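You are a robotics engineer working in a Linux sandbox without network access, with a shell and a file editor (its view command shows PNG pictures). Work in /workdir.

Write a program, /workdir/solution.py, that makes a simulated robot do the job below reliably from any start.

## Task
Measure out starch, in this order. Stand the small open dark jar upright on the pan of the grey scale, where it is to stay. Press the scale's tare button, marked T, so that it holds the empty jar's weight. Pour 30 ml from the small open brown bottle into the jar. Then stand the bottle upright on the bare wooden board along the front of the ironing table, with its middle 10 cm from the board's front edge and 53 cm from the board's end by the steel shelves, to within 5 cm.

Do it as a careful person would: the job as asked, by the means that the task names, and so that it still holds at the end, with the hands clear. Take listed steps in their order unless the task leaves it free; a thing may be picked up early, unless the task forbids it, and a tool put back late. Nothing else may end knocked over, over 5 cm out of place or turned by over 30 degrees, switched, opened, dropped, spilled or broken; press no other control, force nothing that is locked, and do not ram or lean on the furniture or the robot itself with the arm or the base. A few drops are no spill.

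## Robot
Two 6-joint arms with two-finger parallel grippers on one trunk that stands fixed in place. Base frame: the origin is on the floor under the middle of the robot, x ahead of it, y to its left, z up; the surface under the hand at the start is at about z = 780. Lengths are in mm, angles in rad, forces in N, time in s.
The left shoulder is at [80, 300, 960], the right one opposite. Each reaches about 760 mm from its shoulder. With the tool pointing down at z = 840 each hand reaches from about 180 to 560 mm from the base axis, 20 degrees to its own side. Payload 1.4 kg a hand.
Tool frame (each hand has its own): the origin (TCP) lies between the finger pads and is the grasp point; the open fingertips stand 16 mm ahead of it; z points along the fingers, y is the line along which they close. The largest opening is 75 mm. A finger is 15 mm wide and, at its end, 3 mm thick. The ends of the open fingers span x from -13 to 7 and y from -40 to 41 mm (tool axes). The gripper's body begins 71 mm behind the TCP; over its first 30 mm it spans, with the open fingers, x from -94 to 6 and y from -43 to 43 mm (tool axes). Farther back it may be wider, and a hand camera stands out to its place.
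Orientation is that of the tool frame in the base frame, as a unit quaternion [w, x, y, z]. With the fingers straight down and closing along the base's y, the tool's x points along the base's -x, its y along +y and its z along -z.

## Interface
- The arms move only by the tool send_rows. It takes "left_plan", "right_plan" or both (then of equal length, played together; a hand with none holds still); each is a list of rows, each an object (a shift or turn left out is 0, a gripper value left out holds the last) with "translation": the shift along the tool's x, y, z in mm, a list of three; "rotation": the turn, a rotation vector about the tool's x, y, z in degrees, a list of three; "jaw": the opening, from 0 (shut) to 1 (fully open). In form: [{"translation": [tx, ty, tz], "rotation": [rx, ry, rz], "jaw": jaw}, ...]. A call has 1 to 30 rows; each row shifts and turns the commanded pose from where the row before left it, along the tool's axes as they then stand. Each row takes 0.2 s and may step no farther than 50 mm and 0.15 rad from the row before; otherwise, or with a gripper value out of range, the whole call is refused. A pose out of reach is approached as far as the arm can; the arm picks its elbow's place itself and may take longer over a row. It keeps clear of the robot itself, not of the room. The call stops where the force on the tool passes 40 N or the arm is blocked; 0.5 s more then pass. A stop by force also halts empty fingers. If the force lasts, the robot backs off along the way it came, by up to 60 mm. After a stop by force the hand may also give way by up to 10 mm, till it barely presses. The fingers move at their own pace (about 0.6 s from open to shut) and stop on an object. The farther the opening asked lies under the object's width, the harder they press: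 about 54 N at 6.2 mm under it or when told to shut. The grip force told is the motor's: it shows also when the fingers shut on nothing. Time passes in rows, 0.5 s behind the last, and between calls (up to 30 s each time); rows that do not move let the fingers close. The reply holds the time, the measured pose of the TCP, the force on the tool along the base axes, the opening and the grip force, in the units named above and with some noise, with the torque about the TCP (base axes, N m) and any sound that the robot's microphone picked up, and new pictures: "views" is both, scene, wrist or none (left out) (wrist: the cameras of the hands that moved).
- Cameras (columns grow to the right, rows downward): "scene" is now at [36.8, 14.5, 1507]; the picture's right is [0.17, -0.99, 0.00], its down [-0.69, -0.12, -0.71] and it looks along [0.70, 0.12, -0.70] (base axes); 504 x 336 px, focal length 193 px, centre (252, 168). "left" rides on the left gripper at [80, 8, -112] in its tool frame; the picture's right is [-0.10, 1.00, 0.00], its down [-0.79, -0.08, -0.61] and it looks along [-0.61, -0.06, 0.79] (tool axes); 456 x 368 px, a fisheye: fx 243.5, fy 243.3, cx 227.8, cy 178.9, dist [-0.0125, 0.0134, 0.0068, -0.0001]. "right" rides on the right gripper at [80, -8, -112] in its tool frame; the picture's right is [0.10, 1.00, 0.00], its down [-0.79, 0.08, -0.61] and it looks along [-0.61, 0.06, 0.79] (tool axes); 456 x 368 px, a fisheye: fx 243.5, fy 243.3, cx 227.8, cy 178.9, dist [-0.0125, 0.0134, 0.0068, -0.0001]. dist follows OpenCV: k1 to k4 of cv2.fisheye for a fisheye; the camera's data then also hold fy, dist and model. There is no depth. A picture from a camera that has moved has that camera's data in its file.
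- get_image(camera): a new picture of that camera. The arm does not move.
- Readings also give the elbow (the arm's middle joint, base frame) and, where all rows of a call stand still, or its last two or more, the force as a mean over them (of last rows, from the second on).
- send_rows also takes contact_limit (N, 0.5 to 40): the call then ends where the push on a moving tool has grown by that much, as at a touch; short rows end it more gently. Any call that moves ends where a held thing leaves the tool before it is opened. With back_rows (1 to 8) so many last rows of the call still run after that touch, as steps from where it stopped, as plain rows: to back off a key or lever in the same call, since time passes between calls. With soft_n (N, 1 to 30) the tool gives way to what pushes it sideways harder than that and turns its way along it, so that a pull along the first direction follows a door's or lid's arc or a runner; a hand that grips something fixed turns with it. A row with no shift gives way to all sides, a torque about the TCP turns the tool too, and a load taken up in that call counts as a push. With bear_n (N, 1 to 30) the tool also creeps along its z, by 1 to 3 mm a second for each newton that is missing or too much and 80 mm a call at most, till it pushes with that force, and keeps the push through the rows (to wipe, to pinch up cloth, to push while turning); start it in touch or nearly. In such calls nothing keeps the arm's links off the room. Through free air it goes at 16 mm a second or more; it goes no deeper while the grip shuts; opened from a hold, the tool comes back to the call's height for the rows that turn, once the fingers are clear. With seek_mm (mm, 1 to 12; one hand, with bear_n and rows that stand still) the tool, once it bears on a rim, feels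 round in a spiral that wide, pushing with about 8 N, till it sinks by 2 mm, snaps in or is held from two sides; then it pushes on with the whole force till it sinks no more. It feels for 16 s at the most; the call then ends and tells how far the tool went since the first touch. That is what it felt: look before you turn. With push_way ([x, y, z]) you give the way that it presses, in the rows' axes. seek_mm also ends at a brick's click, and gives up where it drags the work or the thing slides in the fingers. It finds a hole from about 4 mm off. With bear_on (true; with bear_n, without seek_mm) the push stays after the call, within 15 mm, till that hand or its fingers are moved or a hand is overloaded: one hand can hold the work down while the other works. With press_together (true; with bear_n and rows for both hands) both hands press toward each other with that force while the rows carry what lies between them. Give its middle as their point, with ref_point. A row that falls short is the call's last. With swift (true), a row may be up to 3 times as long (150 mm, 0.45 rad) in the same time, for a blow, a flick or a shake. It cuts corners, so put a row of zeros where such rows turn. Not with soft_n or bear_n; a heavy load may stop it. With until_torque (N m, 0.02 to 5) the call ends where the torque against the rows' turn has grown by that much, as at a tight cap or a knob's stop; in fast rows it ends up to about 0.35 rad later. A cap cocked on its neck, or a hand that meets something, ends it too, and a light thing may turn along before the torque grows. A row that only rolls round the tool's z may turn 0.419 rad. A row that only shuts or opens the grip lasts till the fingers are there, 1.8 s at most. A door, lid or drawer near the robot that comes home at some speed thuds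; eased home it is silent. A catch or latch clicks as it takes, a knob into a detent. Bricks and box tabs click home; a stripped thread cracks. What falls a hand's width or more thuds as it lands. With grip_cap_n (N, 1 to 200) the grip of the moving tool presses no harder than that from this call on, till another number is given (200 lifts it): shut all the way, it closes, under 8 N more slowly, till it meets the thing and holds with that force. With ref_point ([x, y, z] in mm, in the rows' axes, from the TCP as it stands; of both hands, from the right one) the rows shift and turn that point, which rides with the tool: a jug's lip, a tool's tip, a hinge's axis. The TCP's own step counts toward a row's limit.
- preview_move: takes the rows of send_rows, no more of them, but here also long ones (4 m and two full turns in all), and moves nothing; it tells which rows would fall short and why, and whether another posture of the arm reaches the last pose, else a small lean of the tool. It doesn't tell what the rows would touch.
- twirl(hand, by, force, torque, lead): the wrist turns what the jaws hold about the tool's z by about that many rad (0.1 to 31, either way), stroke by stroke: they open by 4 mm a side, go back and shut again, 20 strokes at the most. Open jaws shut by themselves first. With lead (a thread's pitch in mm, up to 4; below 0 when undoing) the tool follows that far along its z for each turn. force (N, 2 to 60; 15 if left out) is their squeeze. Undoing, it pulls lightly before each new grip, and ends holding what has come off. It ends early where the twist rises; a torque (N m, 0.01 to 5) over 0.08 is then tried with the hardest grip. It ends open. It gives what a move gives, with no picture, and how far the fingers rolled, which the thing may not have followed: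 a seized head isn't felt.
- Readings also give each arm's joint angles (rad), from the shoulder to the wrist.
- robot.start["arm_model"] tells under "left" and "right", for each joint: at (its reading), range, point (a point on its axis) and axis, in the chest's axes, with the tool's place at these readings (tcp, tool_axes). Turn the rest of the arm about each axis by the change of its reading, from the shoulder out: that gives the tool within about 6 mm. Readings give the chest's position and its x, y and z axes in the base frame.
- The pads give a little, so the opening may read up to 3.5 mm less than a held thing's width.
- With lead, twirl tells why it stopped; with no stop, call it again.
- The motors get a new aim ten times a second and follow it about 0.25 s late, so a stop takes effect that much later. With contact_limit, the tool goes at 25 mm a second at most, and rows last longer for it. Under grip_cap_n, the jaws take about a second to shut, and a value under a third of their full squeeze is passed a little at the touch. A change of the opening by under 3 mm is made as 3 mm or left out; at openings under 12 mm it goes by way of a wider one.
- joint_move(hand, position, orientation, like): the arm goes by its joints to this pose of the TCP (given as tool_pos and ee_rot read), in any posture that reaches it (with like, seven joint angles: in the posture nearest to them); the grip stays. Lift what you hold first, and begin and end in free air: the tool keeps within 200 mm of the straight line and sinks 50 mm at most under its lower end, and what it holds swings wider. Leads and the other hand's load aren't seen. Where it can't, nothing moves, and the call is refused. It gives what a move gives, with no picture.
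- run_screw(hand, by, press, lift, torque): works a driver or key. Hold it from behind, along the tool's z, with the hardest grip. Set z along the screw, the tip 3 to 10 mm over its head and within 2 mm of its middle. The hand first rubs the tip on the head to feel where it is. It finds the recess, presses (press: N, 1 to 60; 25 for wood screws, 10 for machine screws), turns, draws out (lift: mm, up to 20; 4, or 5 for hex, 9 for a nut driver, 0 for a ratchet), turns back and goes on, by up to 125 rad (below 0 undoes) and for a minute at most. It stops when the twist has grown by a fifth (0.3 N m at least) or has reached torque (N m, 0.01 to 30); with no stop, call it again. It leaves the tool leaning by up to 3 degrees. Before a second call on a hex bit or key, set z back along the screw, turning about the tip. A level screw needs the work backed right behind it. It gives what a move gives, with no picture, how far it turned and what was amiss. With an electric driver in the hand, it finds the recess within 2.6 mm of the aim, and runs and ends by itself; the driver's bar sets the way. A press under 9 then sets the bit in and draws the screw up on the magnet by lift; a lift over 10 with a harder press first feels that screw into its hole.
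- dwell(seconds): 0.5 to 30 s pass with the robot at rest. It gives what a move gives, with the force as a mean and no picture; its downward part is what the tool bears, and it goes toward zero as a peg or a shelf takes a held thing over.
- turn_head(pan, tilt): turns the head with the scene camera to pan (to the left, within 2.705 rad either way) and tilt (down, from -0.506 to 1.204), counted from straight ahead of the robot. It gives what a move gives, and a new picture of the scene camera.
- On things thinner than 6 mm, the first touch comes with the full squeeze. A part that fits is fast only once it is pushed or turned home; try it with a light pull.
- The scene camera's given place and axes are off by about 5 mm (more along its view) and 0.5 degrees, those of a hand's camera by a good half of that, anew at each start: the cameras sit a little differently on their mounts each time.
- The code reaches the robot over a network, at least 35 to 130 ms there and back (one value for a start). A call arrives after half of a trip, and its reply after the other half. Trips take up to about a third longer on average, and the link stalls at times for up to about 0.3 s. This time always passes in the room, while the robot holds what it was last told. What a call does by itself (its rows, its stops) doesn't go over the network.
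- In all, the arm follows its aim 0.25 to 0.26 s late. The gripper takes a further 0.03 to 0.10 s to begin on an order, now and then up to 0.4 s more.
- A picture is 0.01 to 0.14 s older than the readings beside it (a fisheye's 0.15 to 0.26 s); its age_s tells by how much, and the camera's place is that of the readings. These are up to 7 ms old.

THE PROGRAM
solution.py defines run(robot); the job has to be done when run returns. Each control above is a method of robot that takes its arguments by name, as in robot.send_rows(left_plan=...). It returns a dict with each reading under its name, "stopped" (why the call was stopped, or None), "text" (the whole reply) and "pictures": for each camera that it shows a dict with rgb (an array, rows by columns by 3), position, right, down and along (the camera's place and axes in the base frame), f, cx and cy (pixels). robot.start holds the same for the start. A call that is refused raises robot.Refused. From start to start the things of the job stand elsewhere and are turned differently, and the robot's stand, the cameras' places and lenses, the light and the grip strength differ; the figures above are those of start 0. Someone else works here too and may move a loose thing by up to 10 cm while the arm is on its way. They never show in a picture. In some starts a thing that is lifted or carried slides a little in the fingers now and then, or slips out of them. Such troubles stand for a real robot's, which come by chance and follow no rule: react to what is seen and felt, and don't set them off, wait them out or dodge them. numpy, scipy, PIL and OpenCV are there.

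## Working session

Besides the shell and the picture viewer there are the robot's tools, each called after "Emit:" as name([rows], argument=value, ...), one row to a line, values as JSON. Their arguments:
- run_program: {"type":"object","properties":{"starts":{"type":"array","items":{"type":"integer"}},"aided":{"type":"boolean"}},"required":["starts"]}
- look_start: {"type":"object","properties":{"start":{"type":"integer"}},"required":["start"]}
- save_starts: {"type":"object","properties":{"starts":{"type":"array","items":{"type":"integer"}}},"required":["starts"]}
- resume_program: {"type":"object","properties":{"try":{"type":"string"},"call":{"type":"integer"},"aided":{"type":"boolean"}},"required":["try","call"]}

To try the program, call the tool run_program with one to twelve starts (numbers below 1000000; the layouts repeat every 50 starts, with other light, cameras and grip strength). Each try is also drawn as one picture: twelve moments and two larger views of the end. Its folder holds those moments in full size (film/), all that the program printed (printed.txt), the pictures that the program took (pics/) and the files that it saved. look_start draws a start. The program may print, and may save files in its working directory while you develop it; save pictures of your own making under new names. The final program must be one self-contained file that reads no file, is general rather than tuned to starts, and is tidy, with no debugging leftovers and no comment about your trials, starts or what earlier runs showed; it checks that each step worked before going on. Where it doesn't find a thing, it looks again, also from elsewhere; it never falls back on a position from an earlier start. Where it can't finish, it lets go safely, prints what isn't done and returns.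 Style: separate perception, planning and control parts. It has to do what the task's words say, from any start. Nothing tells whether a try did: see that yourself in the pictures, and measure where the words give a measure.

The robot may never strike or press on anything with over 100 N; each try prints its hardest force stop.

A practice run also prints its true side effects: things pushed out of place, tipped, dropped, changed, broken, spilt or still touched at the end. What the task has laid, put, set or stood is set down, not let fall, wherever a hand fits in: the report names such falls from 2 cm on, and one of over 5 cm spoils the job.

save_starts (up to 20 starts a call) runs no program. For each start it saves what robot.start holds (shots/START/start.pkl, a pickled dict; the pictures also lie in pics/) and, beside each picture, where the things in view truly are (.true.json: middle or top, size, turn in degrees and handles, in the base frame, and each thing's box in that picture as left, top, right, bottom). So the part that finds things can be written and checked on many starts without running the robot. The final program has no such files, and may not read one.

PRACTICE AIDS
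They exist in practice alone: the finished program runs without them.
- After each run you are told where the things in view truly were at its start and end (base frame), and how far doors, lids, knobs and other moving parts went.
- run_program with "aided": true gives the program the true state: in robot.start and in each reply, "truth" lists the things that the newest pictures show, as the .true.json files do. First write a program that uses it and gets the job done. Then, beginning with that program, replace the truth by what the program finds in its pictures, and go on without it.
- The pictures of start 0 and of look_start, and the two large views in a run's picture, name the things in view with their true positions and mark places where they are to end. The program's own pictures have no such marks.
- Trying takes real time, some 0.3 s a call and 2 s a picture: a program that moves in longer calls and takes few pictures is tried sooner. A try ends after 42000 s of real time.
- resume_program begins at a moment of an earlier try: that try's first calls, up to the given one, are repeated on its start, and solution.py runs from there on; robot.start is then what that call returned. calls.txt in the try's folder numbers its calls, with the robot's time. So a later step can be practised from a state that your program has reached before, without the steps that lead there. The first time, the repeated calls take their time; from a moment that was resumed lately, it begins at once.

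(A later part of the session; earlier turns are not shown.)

```bash
cd /workdir && cat src/e_job.py
```

```text
# ======================================================================================
# The job: look, choose the next action from what is seen, do it, and look again
# ======================================================================================

WANTED_GRAMS = 30
BRISK_TIP, GENTLE_TIP = rad(2.0), rad(0.5)
GOAL_FROM_FRONT, GOAL_FROM_END, GOAL_WITHIN = 100.0, 530.0, 30.0
SURVEY_TURNS = ((0.1, 0.9), (0.3, 0.8), (-0.15, 0.8), (0.55, 0.75), (0.2, 1.05))
MOST_ACTIONS, MOST_TROUBLES = 20, 8


class Job:
    def __init__(self, robot):
        self.head = Head(robot)
        self.hands = {name: Hand(robot, name) for name in ("left", "right")}
        self.planners = {name: hand.plan for name, hand in self.hands.items()}
        self.parks = {"left": parking(1.0), "right": parking(-1.0)}
        self.board = self.room = None
        self.views = []
        self.tared = self.poured = False

    # ---- looking ----

    def sightings(self):
        for index, head_turn in enumerate(SURVEY_TURNS):
            if index == len(self.views):
                self.views.append(self.head.look(*head_turn))
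            yield self.views[index]

    def locate(self, name, finder, fair, sure):
        """Where a thing is, from one sure sighting or from two fair ones that agree."""
        seen = []
        for view in self.sightings():
            pose, score = finder(view)
            if score >= sure or (score >= fair and any(pose.gap_to(other)[0] < 25.0 for other in seen)):
                return pose
            if score >= fair:
                seen.append(pose)
        raise Trouble(f"the {name} is not to be seen")

    def survey(self):
        self.views = []
        board = self.board = self.board or Board(self.locate("board", find_board, 0.38, 1.0))
        scale = self.locate("scale", lambda view: find_scale(view, board), 0.4, 0.55)
        jar = self.locate("jar", lambda view: best_of([find_on_pan(view, JAR, scale), find_on_table(view, JAR, board)]), 0.45, 0.62)
        bottle = self.locate("bottle", lambda view: find_on_table(view, BOTTLE, board), 0.3, 0.55)
        self.room = Room(board, scale, {JAR: jar, BOTTLE: bottle})

    def see_vessel(self, hand, vessel, guess, reach):
        pose, score = close_look(hand.look(), vessel, guess, reach)
        if score < 0.5:
            raise Trouble(f"the {vessel.name} is not where it was")
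        return pose

    def see_load(self, hand):
        """Measure how the vessel sits in the fingers now."""
        pose, score = find_held(hand.look(past_fingers=False), hand.load.vessel, hand.pose, hand.load.pose)
        if score >= 0.5:
            hand.load = replace(hand.load, pose=pose)

    def face_display(self):
        head_turn = head_turn_for(self.views[0], self.room.scale.apply(DISPLAY_AT))
        return Display(self.head.look(*head_turn), self.room.scale)

    def weight(self, display):
        for _ in range(3):
            grams = display.read(self.head.picture())
            if grams is not None:
                return grams
        raise Trouble("the display cannot be read")

    # ---- handling ----

    def unfold(self):
        for name, hand in self.hands.items():
            hand.line(hand.pose.shifted(UP * 80.0))
            hand.play(hand.plan.sweep(hand.pose, self.parks[name], 40), 160.0)

    def park(self):
        for name, hand in self.hands.items():
            if hand.pose.gap_to(self.parks[name])[0] > 40.0:
                hand.travel(self.room, self.parks[name], within=15.0)

    def pick(self, hand, grip):
        vessel = grip.load.vessel
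        foot = self.room.vessels[vessel]
        hand.travel(self.room, grip.tool_pose(foot).backed(STANDOFF))
        foot = self.see_vessel(hand, vessel, foot, 40.0)
        hand.reach(grip.tool_pose(foot).backed(STANDOFF), within=6.0)
        try:
            for standoff in (45.0, 0.0):
                hand.reach(grip.tool_pose(foot).backed(standoff), 60.0)
                foot = self.see_vessel(hand, vessel, foot, 10.0)
            hand.reach(grip.tool_pose(foot), 30.0, within=3.0)
            load = gripped(vessel, hand.pose, foot)
            hand.jaws(0.0)
            if not hand.holds():
                raise Trouble(f"the fingers missed the {vessel.name}")
            hand.load = load
            hand.reach(hand.pose.shifted(UP * LIFT), 40.0, within=5.0)
        except Trouble:
            self.leave(hand)
            raise
        self.see_load(hand)

    def leave(self, hand):
        hand.release()
        hand.line(hand.pose.backed(STANDOFF), 60.0)

    def put(self, hand, foot):
        grip = hand.plan.best_grip(self.room, foot, hand.load)
        hand.travel(self.room, grip.tool_pose(foot).shifted(UP * LIFT))
        self.see_load(hand)
        hand.reach(replace(grip, load=hand.load).tool_pose(foot).shifted(UP * 22.0), 40.0, within=3.5)
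        self.set_down(hand)

    def set_down(self, hand):
        """Lower the load by touch and let go of it."""
        hand.press(-UP, 2.0, 70.0)
        self.room = self.room.with_vessel(hand.load.vessel, hand.pose @ hand.load.pose)
        self.leave(hand)

    def carry(self, carry):
        hand = self.hands[carry.hand]
        self.pick(hand, carry.grip)
        self.put(hand, carry.to)

    # ---- the steps ----

    def goal(self):
        return standing(*self.board.spot(GOAL_FROM_FRONT, GOAL_FROM_END))

    def jar_on_pan(self):
        return self.room.scale.local(self.room.vessels[JAR].p)[2] > -20.0

    def bottle_at_goal(self):
        return self.room.vessels[BOTTLE].level_distance(self.goal()) < GOAL_WITHIN

    def stand_jar(self):
        spot, holds = plan_pan_spot(self.planners["right"], self.room)
        carry = plan_fetch(self.planners, self.room, "right", holds)
        if carry.margin < 0.0:
            raise Trouble("the jar cannot be reached")
        self.carry(replace(carry, to=carry.to or spot))

    def tare(self):
        hand, scale = self.hands["right"], self.room.scale
        display = self.face_display()
        button = scale.apply(TARE_AT)
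        hand.travel(self.room, pressing_pose(scale, button).backed(75.0))
        hand.jaws(0.0)
        for standoff in (40.0, 15.0):
            found, score = find_button(hand.look(), scale.shifted(button - scale.apply(TARE_AT)))
            if score < 0.5:
                raise Trouble("the tare button is not to be seen")
            button = found.p
            hand.reach(pressing_pose(scale, button).backed(standoff), 50.0, within=1.5)
        touch = pressing_pose(scale, button)
        try:
            for force in (8.0, 16.0, 26.0):
                hand.press(touch.axis, force, 40.0)
                hand.reach(touch.backed(15.0), 50.0)
                if self.weight(display) == 0:
                    self.tared = True
                    return
            raise Trouble("the scale did not take the tare")
        finally:
            hand.line(hand.pose.backed(60.0))
            hand.release()

    def aim_lip(self, hand, pour, reach):
        """The pour, set right by one look at the bottle in the fingers and at the jar's mouth."""
        self.see_load(hand)
        view = hand.look()
        view.hide((hand.pose @ hand.load.pose).apply(BOTTLE.surface()), 3)
        jar, score = close_look(view, JAR, Pose(pour.mouth, self.room.scale.R) @ standing(0.0, 0.0, -JAR.height), reach)
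        if score < 0.45:
            raise Trouble("the jar is not where it was")
        return replace(pour, load=hand.load, mouth=jar.apply(UP * JAR.height))

    def run_up(self, hand, pour, display, dry_till):
        """Tip the bottle till the display shows the wanted weight: briskly at first, gently once the starch runs.

        Returns the tilt that it took; whatever happens, the stream is cut off and the bottle is back at AIM_TILT."""
        tilt, grams = AIM_TILT, self.weight(display)
        try:
            while grams < WANTED_GRAMS:
                if tilt > MOST_TILT:
                    raise Trouble("the bottle gives no more")
                tilt += BRISK_TIP if grams == 0 or tilt < dry_till else GENTLE_TIP
                grams = display.read(hand.follow([hand.pose, pour.tool_pose(tilt)], views="scene")["pictures"]["scene"])
                if grams is None:
                    grams = self.weight(display)
        finally:
            hand.follow([pour.tool_pose(value) for value in np.linspace(tilt, AIM_TILT, 2 + int((tilt - AIM_TILT) / rad(5.0)))])
        return tilt

    def meter(self, hand, pour, display):
        """Pour till the display, at rest, shows the wanted weight."""
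        dry_till = AIM_TILT
        for _ in range(4):
            pour = self.aim_lip(hand, pour, 10.0)
            hand.reach(pour.tool_pose(AIM_TILT), 40.0, within=2.5)
            dry_till = self.run_up(hand, pour, display, dry_till) - rad(5.0)
            hand.wait(2.0)
            grams = self.weight(display)
            if grams >= WANTED_GRAMS:
                self.poured = True
                print(f"The scale shows {grams} g of starch.")
                return hand.play([hand.pose, *(pour.tool_pose(tilt) for tilt in (rad(64.0), CARRY_TILT)), pour.standoff], 50.0)
        raise Trouble("the weight does not rise")

    def pour(self):
        carry = plan_fetch(self.planners, self.room, "right", [POURING_HOLD])
        if carry.margin < 0.0:
            raise Trouble("the bottle cannot be reached")
        if carry.to:
            return self.carry(carry)
        hand, display = self.hands["right"], self.face_display()
        self.pick(hand, carry.grip)
        pour = plan_pour(hand.plan, self.room, hand.load)
        hand.travel(self.room, pour.standoff)
        for tilt, reach in ((CARRY_TILT, 40.0), (rad(64.0), 10.0), (AIM_TILT, 10.0)):
            pour = self.aim_lip(hand, pour, reach)
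            hand.reach(pour.tool_pose(tilt), 40.0, within=4.0)
        self.meter(hand, pour, display)
        self.put(hand, plan_rest(hand.plan, self.room, hand.load, self.goal()))

    def stand_bottle(self):
        carry = plan_carry(self.planners, self.room, plain_grips(self.planners, self.room, BOTTLE), self.goal())
        if carry.margin < 0.0:
            raise Trouble("the bottle cannot be brought to its place")
        self.carry(carry)

    # ---- the whole ----

    def open_steps(self):
        steps = (("stand the jar on the pan", self.stand_jar, self.room and self.jar_on_pan()),
                 ("tare the scale", self.tare, self.tared),
                 ("pour the starch", self.pour, self.poured),
                 ("stand the bottle on the board", self.stand_bottle, self.room and self.bottle_at_goal()))
        return [(words, action) for words, action, done in steps if not done]

    def free_hands(self):
        for hand in self.hands.values():
            if hand.load:
                self.put(hand, plan_rest(hand.plan, self.room, hand.load, standing(410.0, 80.0)))
            elif hand.gap < 60.0:
                hand.release()
        self.park()

    def work(self):
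        self.unfold()
        troubles = 0
        for _ in range(MOST_ACTIONS):
            try:
                self.free_hands()
                self.survey()
                if troubles > MOST_TROUBLES or not self.open_steps():
                    break
                self.open_steps()[0][1]()
            except Trouble as trouble:
                troubles += 1
                print(f"Trouble: {trouble}.")
        for words, _ in self.open_steps():
            print(f"Not done: {words}.")


def run(robot):
    Job(robot).work()
```

```bash
cd /workdir && cat src/d_ctrl.py
```

```text
# ======================================================================================
# Control
# ======================================================================================

ROWS_PER_CALL = 30
LONGEST_ROW = 25.0
HELD_GAPS = (38.0, 54.0)

# Friction makes each joint trail its command by about this much, so commands lead by it.
# The lead changes sides within REVERSAL of a joint's way back.
JOINT_PLAY = rad([0.1, 0.6, 0.25, 0.2, 0.3, 0.15])
REVERSAL = rad(0.6)


class Head:
    def __init__(self, robot):
        self.robot = robot

    def look(self, pan, tilt):
        return View(self.robot.turn_head(pan=float(pan), tilt=float(tilt))["pictures"]["scene"])

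    def picture(self):
        return self.robot.get_image(camera="scene")["pictures"]["scene"]


class Hand:
    """One arm with its gripper and camera. All moves are sent as steps from the pose that was last measured."""

    def __init__(self, robot, name):
        self.robot, self.name = robot, name
        self.plan = Planner(Kinematics(robot.start["arm_model"][name], np.array(robot.start["chest position"])))
        self.load = None
        self.lead = np.zeros(6)
        self._read(robot.start)

    def _read(self, reply):
        w, x, y, z = reply[self.name + "_ee_rot"]
        self.pose = Pose(np.array(reply[self.name + "_tool_pos"], float), Rotation.from_quat([x, y, z, w]).as_matrix())
        self.gap = reply[self.name + "_finger_gap"]
        return reply

    def _send(self, rows, **options):
        reply = self._read(self.robot.send_rows(**{self.name + "_plan": rows}, **options))
        if self.load and not self.holds():
            lost, self.load = self.load.vessel, None
            raise Trouble(f"the {lost.name} has left the fingers")
        if reply["stopped"]:
            raise Trouble(f"the {self.name} arm was stopped: {reply['stopped']}")
        return reply

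    def holds(self):
        return HELD_GAPS[0] < self.gap < HELD_GAPS[1]

    def look(self, past_fingers=True):
        view = View(self.robot.get_image(camera=self.name)["pictures"][self.name])
        for side in (-1, 1) if past_fingers else ():
            view.hide(self.pose.apply(finger_outline(self.gap, side)))
        return view

    def follow(self, poses, **options):
        """One row from each pose to the next."""
        postures = [self.plan.kin.posture(pose) for pose in poses]
        commands = []
        for before, posture in zip(postures[:1] + postures, postures):
            self.lead = np.clip(self.lead + 2.0 * (posture - before) / REVERSAL, -1.0, 1.0)
            commands.append(self.plan.kin.pose(posture + self.lead * JOINT_PLAY))
        steps = [a.inverse() @ b for a, b in zip(commands, commands[1:])]
        return self._send([{"translation": step.p.tolist(), "rotation": np.degrees(turn_vector(step.R)).tolist()}
                           for step in steps], **options)

    def play(self, path, speed):
        """Follow a finely sampled path at up to speed mm/s, easing in and out."""
        lengths = [max(d, 250.0 * a) for d, a in (one.gap_to(other) for one, other in zip(path, path[1:]))]
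        along = np.concatenate([[0.0], np.cumsum(lengths) + 1e-6 * np.arange(1, len(path))])
        step = min(0.2 * speed, LONGEST_ROW)
        breaks = np.linspace(0.0, along[-1], int(along[-1] // (step * (ROWS_PER_CALL - 6))) + 2)
        for begin, end in zip(breaks, breaks[1:]):
            count = int(np.ceil((end - begin) / step)) + (3 if end - begin > step else 0)
            pace = np.minimum(np.minimum(np.arange(1, count + 1), np.arange(count, 0, -1)), 4.0)
            places = np.interp(begin + (end - begin) * np.cumsum([0.0, *pace]) / pace.sum(), along, np.arange(len(path)))
            index = np.minimum(places.astype(int), len(path) - 2)
            self.follow([path[i].toward(path[i + 1], place - i) for i, place in zip(index, places)])

    def line(self, goal, speed=80.0):
        self.play([self.pose, goal], speed)

    def reach(self, goal, speed=80.0, within=2.0):
        """Go straight to a pose, and take out what the soft joints leave between it and the tool."""
        for _ in range(4):
            distance, angle = self.pose.gap_to(goal)
            if distance < within and angle < rad(0.8):
                return
            self.line(goal, speed)
        if self.pose.gap_to(goal)[0] > within + 10.0:
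            raise Trouble(f"the {self.name} arm did not get where it was sent")

    def travel(self, room, goal, within=4.0):
        for stop in self.plan.route(room, self.pose, goal, self.load):
            self.play(self.plan.sweep(self.pose, stop, 40, self.load), 80.0 if self.load else 160.0)
        self.reach(goal, within=within)

    def press(self, way, force, most):
        """Creep along a direction till the tool bears on something with a force; returns how far it went."""
        start = self.pose.p
        for _ in range(6):
            before = self.pose.p
            self._send([{}] * 6, bear_n=force, push_way=(way @ self.pose.R).tolist())
            if (self.pose.p - start) @ way > most:
                break
            if (self.pose.p - before) @ way < 1.5:
                return (self.pose.p - start) @ way
        raise Trouble(f"the {self.name} hand met nothing")

    def jaws(self, opening):
        self._send([{"jaw": opening}] + [{}] * 3)

    def release(self):
        self.load = None
        self.jaws(1.0)

    def wait(self, seconds):
        self._read(self.robot.dwell(seconds=seconds))
```

```bash
cd /workdir && cat src/c_plan.py
```

```text
# ======================================================================================
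# Planning
# ======================================================================================

class Kinematics:
    """Closed-form kinematics of one arm: a turning base, three pitch joints, a swing and a roll."""

    def __init__(self, model, chest):
        used = [i for i, (low, high) in enumerate(model["range"]) if high > low]
        self.zero = np.array(model["at"])[used]
        self.limits = np.array(model["range"])[used]
        points = np.array(model["point"])[used] + chest
        axes = unit(np.array(model["axis"])[used])
        tool = Pose(np.array(model["tcp"]) + chest, Rotation.from_matrix(np.array(model["tool_axes"]).T).as_matrix())
        wrist = points[5] + axes[5] * ((points[4] - points[5]) @ axes[5])
        ahead = np.cross(axes[1], UP)
        links = np.diff([points[1], points[2], points[3], wrist], axis=0)
        self.root = np.array([points[0, 0], points[0, 1], points[1, 2]])
        self.shoulder_ahead = (points[1] - self.root) @ ahead
        self.lengths = np.hypot(links @ ahead, links[:, 2])
        self.wrist = tool.local(wrist)
        self.signs = np.sign([axes[0, 2], 1, 1, 1, axes[4] @ ahead, axes[5] @ tool.axis])
        self.home = self._solve(tool)[0]

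    def _solve(self, pose):
        wrist = pose.apply(self.wrist)
        heading = np.arctan2(wrist[1] - self.root[1], wrist[0] - self.root[0])
        ahead = level(heading)
        aside = np.array([-ahead[1], ahead[0], 0.0])
        dip = np.arctan2(-pose.axis[2], pose.axis @ ahead)
        swing = np.arcsin(np.clip(pose.axis @ aside, -1.0, 1.0))
        swing_axis = ahead * np.sin(dip) + UP * np.cos(dip)
        roll = np.arctan2(pose.R[:, 1] @ swing_axis, -pose.R[:, 0] @ swing_axis)
        upper, fore, last = self.lengths
        knuckle = wrist - last * (ahead * np.cos(dip) - UP * np.sin(dip))
        shoulder = self.root + self.shoulder_ahead * ahead
        reach = knuckle - shoulder
        span = np.hypot(reach @ ahead, reach[2])
        bend = np.arccos(np.clip((span ** 2 - upper ** 2 - fore ** 2) / (2 * upper * fore), -1.0, 1.0))
        rise = np.arctan2(reach[2], reach @ ahead) + np.arctan2(fore * np.sin(bend), upper + fore * np.cos(bend))
        elbow = shoulder + upper * (ahead * np.cos(rise) + UP * np.sin(rise))
        angles = np.array([heading, -rise, bend, dip + rise - bend, swing, roll])
        return angles, upper + fore - span, (elbow, knuckle, wrist, swing_axis)

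    def posture(self, pose):
        return self._solve(pose)[0]

    def slack(self, pose):
        """How far a pose lies inside the reach: degrees to a joint's end, or mm of arm to spare."""
        angles, spare, _ = self._solve(pose)
        readings = self.zero + self.signs * (angles - self.home)
        return min(np.degrees(np.minimum(readings - self.limits[:, 0], self.limits[:, 1] - readings)).min(), spare)

    def balls(self, pose):
        """Balls (x, y, z, radius) that cover the forearm and the wrist."""
        elbow, knuckle, wrist, swing_axis = self._solve(pose)[2]
        forearm = [[*(elbow + (knuckle - elbow) * share), 38.0] for share in np.linspace(0.0, 1.0, 6)]
        return np.array([*forearm, [*wrist, 36.0], [*(wrist + 50.0 * swing_axis), 38.0], [*((wrist + knuckle) / 2), 36.0]])

    def pose(self, angles):
        heading, droop, bend, cock, swing, roll = angles
        ahead = level(heading)
        wrist = self.root + self.shoulder_ahead * ahead
        for length, dip in zip(self.lengths, np.cumsum([droop, bend, cock])):
            wrist = wrist + length * (ahead * np.cos(dip) - UP * np.sin(dip))
        R = aim(heading, droop + bend + cock) @ turn([-swing, 0.0, 0.0]) @ turn([0.0, 0.0, roll])
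        return Pose(wrist - R @ self.wrist, R)

    def heading_to(self, point):
        return np.arctan2(point[1] - self.root[1], point[0] - self.root[0])


def hand_balls(gap):
    """Balls (x, y, z, radius) in the tool frame that cover the fingers, the body and the camera."""
    balls = []
    for z in np.linspace(-65.0, 14.0, 7):
        share = (16.0 - z) / 81.0
        far = np.interp(z, [-60, -50, -30, 0, 16], [-98, -75, -48, -20, -13])
        thick = 1.5 + 11.0 * share
        for x in np.linspace(far + thick, 6.0 - thick, 2 + int(4 * share)):
            balls += [[x, side * (gap / 2 + thick), z, thick] for side in (-1, 1)]
    for z, half in ((-80.0, max(45.0, gap / 2 + 27.0)), (-100.0, 45.0)):
        balls += [[x, y, z, 11.0] for x in np.linspace(-88.0, -4.0, 6) for y in np.linspace(10 - half, half - 10, 6)]
    balls += [[-44.0, 0.0, z, 31.0] for z in np.linspace(-125.0, -200.0, 4)]
    balls += [[x, 0.0, -125.0, 9.0] for x in np.linspace(-5.0, 60.0, 5)]
    balls += [[83.0, y, -121.0, 18.0] for y in (-8.0, 8.0)]
    return np.array(balls)


def box_distance(points, low, high):
    out = np.maximum(np.asarray(low) - points, points - np.asarray(high))
    return np.linalg.norm(np.maximum(out, 0.0), axis=1) + np.minimum(out.max(axis=1), 0.0)


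def vessel_distance(points, vessel, pose):
    local = pose.local(points)
    out = np.column_stack([np.hypot(local[:, 0], local[:, 1]) - vessel.radius, local[:, 2] - vessel.height])
    return np.linalg.norm(np.maximum(out, 0.0), axis=1) + np.minimum(out.max(axis=1), 0.0)


class Room:
    """What is known of the workplace, and how near a set of balls comes to it."""

    def __init__(self, board, scale, vessels):
        self.board, self.scale, self.vessels = board, scale, dict(vessels)

    def with_vessel(self, vessel, pose):
        return Room(self.board, self.scale, {**self.vessels, vessel: pose})

    def gap_round(self, vessel, pose):
        skin = pose.apply(vessel.surface())
        return self.clearance(np.column_stack([skin, np.zeros(len(skin))]), vessel)

    def clearance(self, balls, skip=None):
        """The least gap to the furniture and to the vessels but one."""
        points, far = balls[:, :3], 3000.0
        on_board, on_scale = self.board.pose.local(points), self.scale.local(points)
        beside = self.board.pose.local(self.scale.p)[1] - 220.0
        gaps = [
            box_distance(points, [-far, -405.0, 835.0], [162.0, 405.0, 895.0]),
            box_distance(on_board, [self.board.depth, -far, -far], [far, far, 12.0]),
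            box_distance(on_board, [self.board.depth, -far, -far], [far, beside, 170.0]),
            box_distance(on_board, [100.0, 15.0, -far], [far, far, far]),
            box_distance(on_scale, [105.0, -110.0, -far], [far, 110.0, 330.0]),
        ]
        slope = (on_scale - TARE_AT) @ -TARE_PUSH
        body = np.maximum(box_distance(on_scale, [BODY_FRONT, -BODY_HALF, -far], [far, BODY_HALF, -14.0]), slope)
        pan = box_distance(on_scale, [*-PAN_HALF, -14.0], [*PAN_HALF, 0.0])
        gaps += [body, pan, box_distance(on_board, [0.0, -far, -far], [far, far, 0.0])]
        gaps += [vessel_distance(points, v, pose) for v, pose in self.vessels.items() if v is not skip]
        return float((np.min(gaps, axis=0) - balls[:, 3]).min())


@dataclass(frozen=True)
class Load:
    """A held vessel and its pose in the tool frame."""
    vessel: Vessel
    pose: Pose

    @property
    def flipped(self):
        return self.pose.axis[0] > 0.0

    def tilt(self, tool):
        return angle_between((tool @ self.pose).axis, UP)

    def righted(self, tool, most_tilt):
        """The tool turned by as little as leaves the vessel within a tilt."""
        about = unit(np.cross((tool @ self.pose).axis, UP))
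        return Pose(tool.p, turn(about * max(self.tilt(tool) - most_tilt, 0.0)) @ tool.R)


def gripped(vessel, tool, foot):
    """The load that a standing vessel becomes once the fingers have centred it."""
    local = tool.inverse() @ foot
    axis, closing = unit(local.axis * [1.0, 0.0, 1.0]), np.array([0.0, 1.0, 0.0])
    return Load(vessel, Pose(local.p * [1.0, 0.0, 1.0], np.column_stack([np.cross(closing, axis), closing, axis])))


def side_hold(vessel, pitch_degrees, height, flipped=False):
    """A vessel held by its sides. Flipped, the camera is above and the palm clear of the mouth."""
    R = aim(0.0, rad(pitch_degrees)) @ turn(UP * np.pi * flipped)
    return Load(vessel, Pose(UP * height, R).inverse())


PLAIN_HOLDS = {vessel: [side_hold(vessel, pitch, height) for pitch in (60, 70, 50, 80, 42)]
               for vessel, height in ((JAR, 42.0), (BOTTLE, 48.0))}
PAN_HOLDS = [side_hold(JAR, pitch, 42.0) for pitch in (45, 52, 39)]
POURING_HOLD = side_hold(BOTTLE, 52, 43.0, flipped=True)


@dataclass(frozen=True)
class Grip:
    """A hold, the heading of the line along which the fingers close, and the margin that this leaves the arm."""
    load: Load
    heading: float
    margin: float = -np.inf

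    def tool_pose(self, foot):
        tool = self.load.pose.inverse()
        spin = self.heading - np.arctan2(tool.R[1, 1], tool.R[0, 1])
        return Pose(foot.p, turn_onto(UP, foot.axis) @ turn(UP * spin)) @ tool


def safest(options):
    return max(options, key=lambda option: option.margin)


STANDOFF = 95.0
LIFT = 35.0
CARRY_TILT = rad(52.0)
LEAST_SLACK = 5.0
LEAST_GAP, WIDE_GAP = 7.0, 32.0
FAIR_MARGIN = 6.0


class Planner:
    """Poses and paths for one arm."""

    def __init__(self, kinematics):
        self.kin = kinematics
        self.open_hand, self.full_hand = hand_balls(75.0), hand_balls(49.0)

    def gap(self, room, pose, load=None, skip=None):
        """How near the arm, the hand and its load come to the surroundings at a pose."""
        hand = self.full_hand if load else self.open_hand
        balls = np.vstack([self.kin.balls(pose), np.column_stack([pose.apply(hand[:, :3]), hand[:, 3]])])
        if load:
            return min(room.clearance(balls, load.vessel), room.gap_round(load.vessel, pose @ load.pose))
        return room.clearance(balls, skip)

    def margin(self, room, pose, skip, spare=0.0):
        """One figure for slack in the joints and gap to the surroundings; below 0 a pose is not to be used."""
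        slack = self.kin.slack(pose)
        if slack < LEAST_SLACK:
            return -np.inf
        gap = self.gap(room, pose, skip=skip) - spare
        return min(2.0 * (slack - LEAST_SLACK), gap - LEAST_GAP, 14.0) + 0.05 * min(slack, 40.0) + 0.02 * min(gap, 40.0)

    def rated(self, room, foot, grip):
        """A grip with the margin for reaching, closing and lifting it (or lowering, opening and leaving).

        The first pose is reached before the hand's camera has looked, so it needs more room."""
        at = grip.tool_pose(foot)
        rolled_away_from_scale = grip.load.flipped and self.kin.posture(at)[5] > 0.0
        margin = -np.inf if rolled_away_from_scale else np.inf
        for pose, spare in ((at, 0.0), (at.backed(STANDOFF), 12.0), (at.backed(STANDOFF / 2), 0.0), (at.shifted(UP * LIFT), 0.0)):
            if margin >= 0.0:
                margin = min(margin, self.margin(room, pose, grip.load.vessel, spare))
        return replace(grip, margin=margin)

    def best_grip(self, room, foot, load):
        return safest(self.rated(room, foot, Grip(load, heading)) for heading in rad(np.arange(0.0, 360.0, 7.5)))

    def sweep(self, start, goal, count, load=None):
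        """Poses from start to goal with all joints moving evenly, but for what keeps a load from tipping too far."""
        first, last = self.kin.posture(start), self.kin.posture(goal)
        poses = [self.kin.pose(first + (last - first) * share) for share in np.linspace(0.0, 1.0, count)]
        if load:
            most = max(CARRY_TILT, load.tilt(start), load.tilt(goal))
            poses = [load.righted(pose, most) for pose in poses]
        return poses

    def route(self, room, start, goal, load=None):
        """The poses to sweep through on the way to a goal: straight there if that is clear, else over the top.

        Near its ends the way may be as tight as the ends themselves are."""
        def raised(pose, by):
            for inward in (0.0, 40.0, 80.0, 120.0):
                high = pose.shifted(UP * by - inward * level(self.kin.heading_to(pose.p)))
                if self.kin.slack(high) >= LEAST_SLACK:
                    return high
            return pose

        def gap_at(pose):
            if self.kin.slack(pose) < -3.0:
                return -np.inf
            allowance = max(short * max(1.0 - end.level_distance(pose) / 80.0, 0.0) for end, short in ends)
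            return self.gap(room, pose, load) + allowance

        ends = [(end, max(WIDE_GAP + 4.0 - self.gap(room, end, load), 0.0)) for end in (start, goal)]
        best = (-np.inf, None)
        for top in (0.0, 880.0, 920.0, 960.0, 1000.0, 1040.0, 1080.0):
            stops = [start] + [raised(end, top - end.p[2]) for end in (start, goal) if top > end.p[2] + 10.0] + [goal]
            least = min(gap_at(pose) for a, b in zip(stops, stops[1:]) for pose in self.sweep(a, b, 14, load))
            best = max(best, (least, stops), key=lambda entry: entry[0])
            if least >= WIDE_GAP:
                break
        if best[0] < LEAST_GAP:
            raise Trouble("there is no clear way for the arm")
        return best[1][1:]


# The lip is kept low over the jar's rim, as near as the bottle's shoulder allows at each tilt.
AIM_TILT, MOST_TILT = rad(72.0), rad(106.0)
LIP_HEIGHTS = (rad([52.0, 70.0, 80.0, 90.0]), [62.0, 21.0, 14.0, 12.0])
LIP_BEFORE = 8.0
POUR_STANDOFF = 50.0


@dataclass(frozen=True)
class Pour:
    """The tool's pose for each tilt of the held bottle, with the lip kept over the jar's mouth.

    side is where round the bottle's mouth the lip lies; heading is the way that the mouth points."""
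    load: Load
    side: float
    heading: float
    mouth: np.ndarray
    margin: float = -np.inf

    def tool_pose(self, tilt):
        axis = self.load.pose.axis
        ahead = unit(UP - axis * axis[2])
        spout = ahead * np.cos(self.side) + np.cross(axis, ahead) * np.sin(self.side)
        axis_now = level(self.heading) * np.sin(tilt) + UP * np.cos(tilt)
        spout_now = level(self.heading) * np.cos(tilt) - UP * np.sin(tilt)
        R = (np.column_stack([spout_now, np.cross(axis_now, spout_now), axis_now])
             @ np.column_stack([spout, np.cross(axis, spout), axis]).T)
        lip = self.load.pose.p + axis * BOTTLE.height + spout * BOTTLE.mouth
        return Pose(self.mouth + UP * np.interp(tilt, *LIP_HEIGHTS) - level(self.heading) * LIP_BEFORE - R @ lip, R)

    @property
    def standoff(self):
        return self.tool_pose(CARRY_TILT).backed(POUR_STANDOFF)


def plan_pour(planner, room, load):
    """The way of pouring that keeps the hand farthest from the jar and the joints from their ends."""
    jar = room.vessels[JAR]

    def rated(pour):
        poses = [pour.standoff, *(pour.tool_pose(tilt) for tilt in (CARRY_TILT, AIM_TILT, rad(86.0), rad(100.0)))]
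        return replace(pour, margin=min(planner.margin(room, pose, BOTTLE) for pose in poses))

    return safest(rated(Pour(load, -rad(side), planner.kin.heading_to(jar.p) - rad(offset), jar.apply(UP * JAR.height)))
                  for side in range(20, 71, 10) for offset in range(70, 131, 10))


def plan_pan_spot(planner, room):
    """A place near the pan's middle where the jar can be set down and poured into, and the holds that get it there."""
    options = []
    for share in np.linspace(0.0, 1.0, 6):
        spot = room.scale @ standing(-70.0 * share, -50.0 * share, 0.0)
        grips = [planner.best_grip(room, spot, hold) for hold in PAN_HOLDS]
        margin = min(safest(grips).margin, plan_pour(planner, room.with_vessel(JAR, spot), POURING_HOLD).margin)
        options.append((min(margin, 2 * FAIR_MARGIN), spot, [g.load for g in grips if g.margin >= min(margin, FAIR_MARGIN)]))
    margin, spot, holds = max(options, key=lambda option: option[0])
    if margin < 0.0:
        raise Trouble("the scale stands out of reach")
    return spot, holds


@dataclass(frozen=True)
class Carry:
    """Which hand takes a vessel and how, and where it sets it down, if it does."""
    hand: str
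    grip: Grip
    to: Pose
    margin: float

    @property
    def vessel(self):
        return self.grip.load.vessel


def free_spots(room, vessel, near):
    """Places on the bare board between the arms that have room for a vessel, the nearest to a point first."""
    spots = [standing(x, y) for x in range(330, 500, 20) for y in range(-10, 240, 30)]
    spots = [spot for spot in spots if 50.0 < room.board.pose.local(spot.p)[0] < Board.depth - 50.0
             and room.gap_round(vessel, spot.shifted(UP * 60.0)) > 35.0]
    return sorted(spots, key=lambda spot: np.linalg.norm(spot.p - near))


def plain_grips(planners, room, vessel):
    """Every (hand, grip) in which a vessel can be taken from where it stands."""
    grips = [(hand, planner.best_grip(room, room.vessels[vessel], hold))
             for hand, planner in planners.items() for hold in PLAIN_HOLDS[vessel]]
    return [(hand, grip) for hand, grip in grips if grip.margin >= 0.0]


def plan_carry(planners, room, grips, to):
    """The first of some grips that sets a vessel down at a place with a fair margin, else the safest."""
    carries = [Carry(None, None, to, -np.inf)]
    for hand, grip in sorted(grips, key=lambda entry: -min(entry[1].margin, 2 * FAIR_MARGIN)):
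        if carries[-1].margin < min(grip.margin, 2 * FAIR_MARGIN):
            carries.append(Carry(hand, grip, to, min(grip.margin, planners[hand].best_grip(room, to, grip.load).margin)))
    return safest(carries)


def plan_fetch(planners, room, hand, holds):
    """The next carry on a vessel's way into a hand: that hand's own grip, or first a move to where it can reach."""
    vessel = holds[0].vessel

    def grip_at(foot):
        return safest(planners[hand].best_grip(room, foot, hold) for hold in holds)

    direct = grip_at(room.vessels[vessel])
    best = Carry(hand, direct, None, direct.margin)
    if direct.margin < FAIR_MARGIN:
        grips = plain_grips(planners, room, vessel)
        for spot in free_spots(room, vessel, np.array([410.0, 90.0, TABLE_Z]))[:30]:
            onward = grip_at(spot).margin
            if onward > max(best.margin, direct.margin + 3.0, 0.0):
                relay = plan_carry(planners, room, grips, spot)
                if min(relay.margin, onward) > max(best.margin, direct.margin + 3.0):
                    best = replace(relay, margin=min(relay.margin, onward))
            if best.margin >= 2 * FAIR_MARGIN:
                break
    return best


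def plan_rest(planner, room, load, wish):
    """Where a held vessel can be set down: at the wished place if the arm gets there, else as near as may be."""
    close = [wish.shifted(level(heading) * distance) for distance in (10.0, 18.0) for heading in rad([0.0, 45.0, -45.0, 90.0])]
    best = (-np.inf, None)
    for spot in [wish, *close, *free_spots(room, load.vessel, wish.p)]:
        if room.gap_round(load.vessel, spot.shifted(UP * 60.0)) > 12.0:
            best = max(best, (planner.best_grip(room, spot, load).margin, spot), key=lambda entry: entry[0])
        if best[0] >= FAIR_MARGIN:
            break
    if best[0] < 0.0:
        raise Trouble(f"there is no place to set the {load.vessel.name} down")
    return best[1]


def parking(side):
    """Where a hand waits, high and to its own side (1 left, -1 right), out of the head's view of the table."""
    return Pose(np.array([280.0, side * 440.0, 1030.0]), aim(side * rad(35.0), rad(70.0)))


def pressing_pose(scale, button):
    """The tool with the tips of its shut fingers on the tare button."""
    way = scale.R @ TARE_PUSH
    R = aim(np.arctan2(way[1], way[0]), -np.arcsin(way[2]))
    return Pose(button - R @ FINGERTIP, R)


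def head_turn_for(view, point):
    """Pan and tilt that put a point near the picture's upper right corner, where the lens shows it largest."""
    way, wish = unit(point - view.pose.p), unit(np.array([*(0.66 * view.centre * [1.0, -1.0] / view.focal), 1.0]))

    def misfit(angles):
        axes = aim(*angles)
        return np.array([-way @ axes[:, 1], way @ axes[:, 0], way @ axes[:, 2]]) - wish

    return least_squares(misfit, [0.5, 0.9], bounds=([-2.0, 0.0], [2.0, 1.2])).x
```

```bash
cd /workdir && cat src/b1_view.py src/b2_find.py
```

```text
# ======================================================================================
# Perception
# ======================================================================================

class View:
    """One picture with its camera: projection, rays, and the colour gradient for finding edges."""

    def __init__(self, picture):
        axes = np.column_stack([picture["right"], picture["down"], picture["along"]])
        self.pose = Pose(np.array(picture["position"], float), Rotation.from_matrix(axes).as_matrix())
        self.focal = np.array([picture["f"], picture.get("fy", picture["f"])])
        self.centre = np.array([picture["cx"], picture["cy"]])
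        self.fisheye = picture.get("dist")
        self.rgb = np.asarray(picture["rgb"], np.float32)
        self.tone = np.log(self.rgb + 20.0)
        self.clear = np.pad(np.ones(np.subtract(self.rgb.shape[:2], 4), np.uint8), 2)
        self._slopes = {}

    def _warp(self, angle):
        return 1.0 + sum(k * angle ** (2 * i + 2) for i, k in enumerate(self.fisheye))

    def project(self, points):
        local = self.pose.local(points)
        if self.fisheye is None:
            return local[..., :2] / np.maximum(local[..., 2:], 1.0) * self.focal + self.centre
        radius = np.maximum(np.hypot(local[..., :1], local[..., 1:2]), 1e-9)
        angle = np.minimum(np.arctan2(radius, local[..., 2:]), 1.5)
        return local[..., :2] / radius * angle * self._warp(angle) * self.focal + self.centre

    def rays(self, pixels):
        flat = (np.asarray(pixels, float) - self.centre) / self.focal
        radius = np.maximum(np.linalg.norm(flat, axis=-1, keepdims=True), 1e-9)
        angle = np.arctan(radius)
        if self.fisheye is not None:
            for _ in range(8):
                angle = radius / self._warp(angle)
        return np.concatenate([flat / radius * np.sin(angle), np.cos(angle)], axis=-1) @ self.pose.R.T

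    def on_plane(self, pixels, point, normal=UP):
        rays = self.rays(pixels)
        return self.pose.p + rays * (((point - self.pose.p) @ normal) / (rays @ normal))[..., None]

    def hide(self, points, margin=9):
        """Leave out the part of the picture that a convex body covers."""
        corners = np.asarray(points, float)
        spans = corners[:, None, None] + np.linspace(0.0, 1.0, 6)[:, None] * (corners - corners[:, None])[:, :, None]
        hull = cv2.convexHull(np.round(self.project(spans.reshape(-1, 3))).astype(np.int32))
        cv2.fillPoly(self.clear, [hull], 0)
        cv2.polylines(self.clear, [hull], True, 0, margin)

    def shows(self, pixels):
        return sample(self.clear, pixels, cv2.INTER_NEAREST) > 0

    def slope(self, pixels, direction, blur):
        """How the tone of each colour rises along a direction, per pixel of blur."""
        if blur not in self._slopes:
            soft = cv2.GaussianBlur(self.tone, (0, 0), blur)
            self._slopes[blur] = [blur * cv2.Sobel(soft, cv2.CV_32F, *order, scale=0.125) for order in ((1, 0), (0, 1))]
        right, down = (sample(image, pixels) for image in self._slopes[blur])
        return right * direction[..., :1] + down * direction[..., 1:]

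    def edge(self, pixels, normals, blur):
        """Strength of an edge square to the normals; changes along the edge count against it."""
        across = np.linalg.norm(self.slope(pixels, normals, blur), axis=-1)
        along = np.linalg.norm(self.slope(pixels, normals[..., ::-1] * [1, -1], blur), axis=-1)
        return np.maximum(across - along, 0.0)

    def trace(self, pose, edges):
        """Pixels and normals of model edges at a pose."""
        pixels = self.project(pose.apply(edges[:, 0]))
        ahead = self.project(pose.apply(edges[:, 0] + 0.5 * edges[:, 1]))
        return pixels, unit(ahead - pixels)[:, ::-1] * [1, -1]


def sample(image, pixels, method=cv2.INTER_LINEAR):
    flat = np.asarray(pixels, np.float32).reshape(-1, 2)
    grid = np.pad(flat, ((0, -len(flat) % 1024), (0, 0))).reshape(-1, 1024, 2)
    values = cv2.remap(image, grid, None, method).reshape(grid.size // 2, *image.shape[2:])
    return values[:len(flat)].reshape(*np.shape(pixels)[:-1], *image.shape[2:])


def edges_along(corners, eye, spacing):
    """Model edges along a polyline, evenly spaced as an eye sees them: an array of (point, direction) pairs."""
    corners = np.asarray(corners, float)
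    steps = np.diff(corners, axis=0)
    lengths = np.linalg.norm(np.cross(steps, unit(corners[1:] - eye)), axis=1) + 1e-6
    along = np.concatenate([[0.0], np.cumsum(lengths)])
    places = np.arange(spacing / 2, along[-1], spacing)
    index = np.searchsorted(along, places) - 1
    points = corners[index] + steps[index] * ((places - along[index]) / lengths[index])[:, None]
    return np.stack([points, unit(steps)[index]], axis=1)


def circle_edges(radius, height, eye, spacing):
    points = rings([(radius, height)], 72)
    return edges_along([*points, points[0]], eye, spacing)


def vessel_edges(vessel, eye, spacing, mouth=True):
    """The outline of a vessel as seen from a point in its own frame, and the edges of its mouth."""
    look = unit(UP * vessel.height / 2 - eye)
    right = unit(np.cross(look, UP + [1e-3, 2e-3, 0.0]))

    def flat(points):
        offsets = points - eye
        return (1000.0 * offsets @ np.column_stack([right, np.cross(look, right)]) / (offsets @ look)[:, None]).astype(np.float32)

    def depth_in(hull, edges):
        return np.array([cv2.pointPolygonTest(flat(hull), point.tolist(), True) for point in flat(edges[:, 0])])

    def hull_of(points):
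        return points[cv2.convexHull(flat(points), returnPoints=False)[:, 0]]

    body, neck = (hull_of(rings(part, 60)) for part in (vessel.body, vessel.neck))
    found = []
    for own, other in ((body, neck), (neck, body)):
        edges = edges_along([*own, own[0]], eye, spacing)
        found.append(edges[depth_in(other, edges) < -1.0])
    if mouth and eye[2] > vessel.height + 20.0:
        rim, throat = (circle_edges(vessel.bore, z, eye, spacing) for _, z in vessel.neck[::-1])
        outside = unit(np.column_stack([rim[:, 0, :2], np.zeros(len(rim))]))
        found.append(rim[(outside @ unit(eye - UP * vessel.height) > 0.0) | (depth_in(body, rim) > 10.0)])
        if vessel.bore < vessel.radius / 2:
            found.append(throat[depth_in(hull_of(rim[:, 0]), throat) > 5.0])
    return np.concatenate(found)


FAINT_EDGE = 0.06


def agreement(view, pixels, normals, blur=0.9):
    """How well edges of the picture follow a traced model, 0 to 1; hidden parts count as faint."""
    strength = view.edge(pixels, normals, blur)
    return np.where(view.shows(pixels), strength / (strength + FAINT_EDGE), 0.2).mean(axis=-1)


def fit_edges(view, model, pose, spread, reaches):
    """Move a pose till the model's edges lie on those of the picture.

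    model gives the edges for an eye in its frame; spread is how far the pose may be expected to shift along and
    turn about its own axes. Returns the pose and its agreement."""
    spread = np.asarray(spread, float)
    free = np.flatnonzero(spread)

    def moved(amounts):
        change = np.zeros(6)
        change[free] = amounts * spread[free]
        return pose @ Pose(change[:3], turn(change[3:]))

    amounts = np.zeros(len(free))
    for reach in reaches:
        edges = model(moved(amounts).local(view.pose.p))
        pixels, normals = view.trace(moved(amounts), edges)
        offsets = np.arange(-reach, reach + 0.1, 0.25)
        probes = pixels[:, None] + offsets[:, None] * normals[:, None]
        strength = view.edge(probes, normals[:, None], 0.9) * view.shows(probes)
        peaks = (strength[:, 1:-1] >= strength[:, :-2]) & (strength[:, 1:-1] > strength[:, 2:])
        merit = peaks * strength[:, 1:-1] / (strength[:, 1:-1] + FAINT_EDGE) * np.exp(-(offsets[1:-1] / reach) ** 2)
        weights = merit.max(axis=1) * view.shows(pixels)
        targets = pixels + normals * offsets[1 + merit.argmax(axis=1)][:, None]
        trust = max(0.2 * reach, 0.5)

        def misfit(values):
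            off = np.sum((view.project(moved(values).apply(edges[:, 0])) - targets) * normals, axis=1)
            return np.concatenate([weights * np.sign(off) * np.sqrt(np.log1p((off / trust) ** 2)), values])

        amounts = least_squares(misfit, amounts, method="lm", max_nfev=40).x
    best = moved(amounts)
    return best, float(agreement(view, *view.trace(best, model(best.local(view.pose.p)))))


def grid(*spans):
    """All points of a box, with a (reach, step) for each axis."""
    ticks = [np.arange(-(reach // step), reach // step + 1) * step for reach, step in spans]
    return np.stack(np.meshgrid(*ticks, indexing="ij"), axis=-1).reshape(-1, len(spans))


def search(view, model, poses, shifts, blur, count, apart):
    """The few poses where a model agrees best with the picture, of all given poses with all small shifts."""
    scores = []
    for pose in poses:
        edges = model(pose.local(view.pose.p))
        pixels = view.project(pose.apply(edges[:, 0]) + shifts[:, None])
        scores.append(agreement(view, pixels, view.trace(pose, edges)[1], blur))
    scores, places = np.concatenate(scores), np.concatenate([pose.p + shifts for pose in poses])
    found = []
    while len(found) < count and scores.max() > 0.0:
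        best = scores.argmax()
        found.append(Pose(places[best], poses[best // len(shifts)].R))
        scores[np.linalg.norm(places - places[best], axis=1) < apart] = 0.0
    return found


def best_of(fits):
    return max(fits, key=lambda fit: fit[1], default=(None, 0.0))


def level_shifts(reach, step):
    return grid((reach, step), (reach, step), (0, 1))


def board_edges(eye):
    deep, long = Board.depth, Board.length
    ends = [edges_along([[0, y, 0], [deep, y, 0]], eye, 8.0) for y in (0, -long)]
    sides = [edges_along([[x, 0, 0], [x, -long, 0]], eye, 16.0) for x in (0, deep)]
    return np.concatenate(ends + sides)


def find_board(view):
    """The bare board, by its front edge, its ends and the edge of the cloth behind it."""
    poses = [Pose(np.array([300.0 + x, 650.0 + y, TABLE_Z]), turn(UP * heading))
             for x, y, heading in grid((105, 105), (210, 105), (rad(10.1), rad(1.25)))]
    guesses = search(view, board_edges, poses, level_shifts(49, 7), 1.5, 5, 15.0)
    return best_of(fit_edges(view, board_edges, guess, [15, 15, 0, 0, 0, 0.03], (4, 3, 2)) for guess in guesses)


def mirrored(corners):
    """A polyline across the scale, from its left half."""
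    return [*corners, *([x, -y, z] for x, y, z in corners[::-1])]


PAN_LINE = mirrored([[PAN_HALF[0], 0, 0], [*PAN_HALF, 0], [-PAN_HALF[0], PAN_HALF[1], 0]])
BODY_LINE = mirrored([[-128, BODY_HALF, -21], [BODY_FRONT, BODY_HALF, -64], [BODY_FRONT, BODY_HALF, -92]])
DISPLAY_LINE = mirrored([[153, 0, 311], [153, 87, 311], [142, 87, 213]])


def scale_edges(eye):
    return np.concatenate([edges_along(line, eye, 10.0) for line in (PAN_LINE, BODY_LINE, DISPLAY_LINE)])


def find_scale(view, board):
    """The scale, which stands with its front feet on the board and its rear ones on the padded cloth."""
    lean = turn([0.0, -rad(3.0), 0.0])
    poses = [Pose(board.spot(370.0 + x, 700.0 + y) + UP * PAN_HEIGHT, board.pose.R @ turn(UP * heading) @ lean)
             for x, y, heading in grid((110, 110), (440, 110), (rad(20.1), rad(4.0)))]
    guesses = search(view, scale_edges, poses, level_shifts(50, 10), 2.0, 3, 25.0)
    return best_of(fit_edges(view, scale_edges, guess, [20, 20, 1.5, 0.003, 0.01, 0.07], (5, 3, 2, 2)) for guess in guesses)


def fit_vessel(view, vessel, guess, spread, spacing, reaches):
    """Fit a vessel's outline, turning it about its middle."""
    middle = standing(0.0, 0.0, vessel.height / 2)
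    pose, score = fit_edges(view, lambda eye: vessel_edges(vessel, eye + middle.p, spacing) - [middle.p, 0 * UP],
                            guess @ middle, spread, reaches)
    return pose @ middle.inverse(), score


# How much redder and bluer than the board's wood each vessel looks, in tone against green.
TINTS = {JAR: (-0.04, 0.17), BOTTLE: (0.08, -0.05)}


def far_outlines(view, vessel, cells, count):
    """Poses and agreements of the places, on cells 100 mm wide, that look most like a vessel's outline."""
    def model(eye):
        return vessel_edges(vessel, eye, 5.0, mouth=False)

    guesses = search(view, model, cells, level_shifts(48, 4) @ cells[0].R.T, 0.9, count, 25.0)
    return [(pose, float(agreement(view, *view.trace(pose, model(pose.local(view.pose.p)))))) for pose in guesses]


def find_on_table(view, vessel, board):
    """A vessel standing on or just behind the board, by its outline and its colour."""
    wood = np.median(sample(view.tone, view.project(board.spot(110, 550) + grid((80, 10), (350, 10), (0, 1)))), axis=0)
    skin = rings([(vessel.radius, z) for z in np.linspace(8.0, 0.66 * vessel.height, 6)], 36)

    def merit(pose, score):
        facing = unit(skin[:, :2]) @ unit(pose.local(view.pose.p)[:2]) > 0.7
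        red, green, blue = sample(view.tone, view.project(pose.apply(skin[facing]))).mean(axis=0) - wood
        off_colour = np.hypot(*np.subtract((red - green, blue - green), TINTS[vessel]))
        return score - 2.0 * max(off_colour - 0.06, 0.0) - 0.5 * max(green + 0.25, 0.0)

    cells = [standing(*board.spot(x, y)) for x in range(50, 400, 100) for y in range(90, 1000, 100)]
    return best_of((pose, merit(pose, score)) for pose, score in far_outlines(view, vessel, cells, 24))


def find_on_pan(view, vessel, scale):
    cells = [scale @ standing(x, y, 0.0) for x in (-48.0, 48.0) for y in (-96.0, 0.0, 96.0)]
    return best_of(far_outlines(view, vessel, cells, 1))


def close_look(view, vessel, guess, reach, lean=0.07):
    """Pose and agreement of a vessel near a guess, from a hand's camera."""
    middle = guess.apply(UP * vessel.height / 2)
    look = unit(middle - view.pose.p)
    across = unit(np.cross(look, view.pose.R[:, 1]))
    step = np.linalg.norm(middle - view.pose.p) / 100.0
    shifts = grid((reach, step), (reach, step), (min(reach, 18.0), 3.5 * step)) @ [across, np.cross(look, across), look]
    guesses = search(view, lambda eye: vessel_edges(vessel, eye, 4.5), [guess], shifts, 1.6, 4, 3.8 * step)
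    return best_of(fit_vessel(view, vessel, g, [10, 10, 10, lean, lean, 0], 2.5, (6, 4, 3, 2, 2)) for g in guesses)


def find_held(view, vessel, tool, guess):
    """A vessel's pose in the tool frame; it may have slid, or swung about the line along which the fingers close."""
    swings = [tool @ Pose(np.zeros(3), turn([0.0, angle, 0.0])) @ guess for angle in rad(np.arange(-24.0, 25.0, 6.0))]
    shifts = grid((18, 1.8), (5.4, 1.8), (18, 1.8)) @ tool.R.T
    guesses = search(view, lambda eye: vessel_edges(vessel, eye, 4.5), swings, shifts, 1.6, 4, 3.0)
    pose, score = best_of(fit_vessel(view, vessel, g, [6, 3, 6, 0.02, 0.1, 0], 2.5, (4, 3, 2, 2))
                          for g in [tool @ guess, *guesses])
    return tool.inverse() @ pose, score


def find_button(view, scale):
    """The tare button, a dark disc on the scale's sloping front; the pose's z points into the scale."""
    def model(eye):
        return circle_edges(TARE_RADIUS, 0.0, eye, 1.0)

    guess = scale @ Pose(TARE_AT, turn_onto(UP, TARE_PUSH))
    shifts = grid((45, 1.2), (45, 1.2), (15, 15)) @ guess.R.T
    fits = [fit_edges(view, model, pose, [5, 5, 12, 0, 0, 0], (3, 2, 2)) for pose in search(view, model, [guess], shifts, 1.2, 3, 10.0)]

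    def shade(pose, radius):
        return np.median(sample(view.tone, view.project(pose.apply(rings([(radius, 0.0)], 24)))))

    return best_of(fit for fit in fits if shade(fit[0], 0.8 * TARE_RADIUS) < shade(fit[0], 1.7 * TARE_RADIUS) - 0.2)


# The display's characters as strokes, in mm from the left end of the base line.
STROKES = {
    "0": "9 20.3 5.5 18.5 3.8 13.5 3.8 8.5 5.5 3.5 9 1.7 12.8 3.5 14.5 8.5 14.5 13.5 12.8 18.5 9 20.3",
    "1": "4 16 9.8 20 9.8 1.8 4 1.8 15.5 1.8",
    "2": "3.5 16.5 5 19 9 20.3 13 19 14.3 15.5 12.5 12 5 5.5 3.3 1.9 15 1.9",
    "3": "3.5 17 5 19.3 9 20.3 13 19.2 14 16 12.5 12.8 8.5 11.2 12.8 10 14.6 6.3 13 2.8 9 1.6 5 2.6 3.2 5",
    "4": "12.5 1.9 12.5 20 2.5 6.3 16 6.3",
    "5": "14 20.1 4.8 20.1 4 11.5 9.5 13 13.5 11.3 14.7 7.2 13 3 9 1.6 5 2.6 3.3 4.5",
    "6": "14 18 10 20.3 5.5 18.5 3.6 11 5 3.5 9.5 1.6 13.3 3 14.7 7.2 13.3 11.3 9.5 12.8 4.5 10",
    "g": "15.3 13 9 15.5 5 13.8 3.6 8.7 5 3.6 9 2 15.3 4.5 15.3 15.5 15.3 0 13.5 -4 9.5 -5.2 5 -3.8",
}
ADVANCE = {" ": 8.0, "g": 20.0}
DIGIT_ADVANCE, STROKE_WIDTH = 17.8, 4.6
DISPLAY_STEP = 5


def lettering(text):
    """A line of the display at one pixel a millimetre, blurred as the camera sees it."""
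    fine = 8
    advances = [ADVANCE.get(character, DIGIT_ADVANCE) for character in text]
    image = np.zeros((34 * fine, 84 * fine), np.float32)
    for character, left in zip(text, 42.0 - sum(advances) / 2 + np.cumsum([0.0, *advances])):
        if character in STROKES:
            stroke = np.array(STROKES[character].split(), float).reshape(-1, 2) * [1, -1] + [left, 24.5]
            cv2.polylines(image, [np.round(stroke * fine).astype(np.int32)], False, 1.0, round(STROKE_WIDTH * fine))
    return cv2.GaussianBlur(cv2.resize(image, (84, 34), interpolation=cv2.INTER_AREA), (0, 0), 1.1)


class Display:
    """Reads the scale's display in pictures that are all taken from one place."""

    def __init__(self, view, scale):
        guess = search(view, scale_edges, [scale], level_shifts(24, 4), 1.5, 1, 1.0)[0]
        scale = fit_edges(view, scale_edges, guess, [20, 20, 1.5, 0.003, 0.01, 0.05], (4, 3, 2, 2))[0]
        down, right = np.mgrid[-34:22, -56:57]
        face = DISPLAY_AT - right[..., None] * np.array([0.0, 1.0, 0.0]) - down[..., None] * DISPLAY_UP
        self.pixels = view.project(scale.apply(face))
        self.lines = {grams: lettering(f"{grams} g") for grams in range(0, 70, DISPLAY_STEP)}

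    def matches(self, picture):
        face = sample(np.asarray(picture["rgb"])[..., 0].astype(np.float32), self.pixels, cv2.INTER_CUBIC)
        return {grams: cv2.matchTemplate(face, line, cv2.TM_CCOEFF_NORMED).max() for grams, line in self.lines.items()}

    def read(self, picture):
        """The grams shown, or None where the display cannot be made out."""
        grams, score = best_of(self.matches(picture).items())
        return grams if score > 0.75 else None
```

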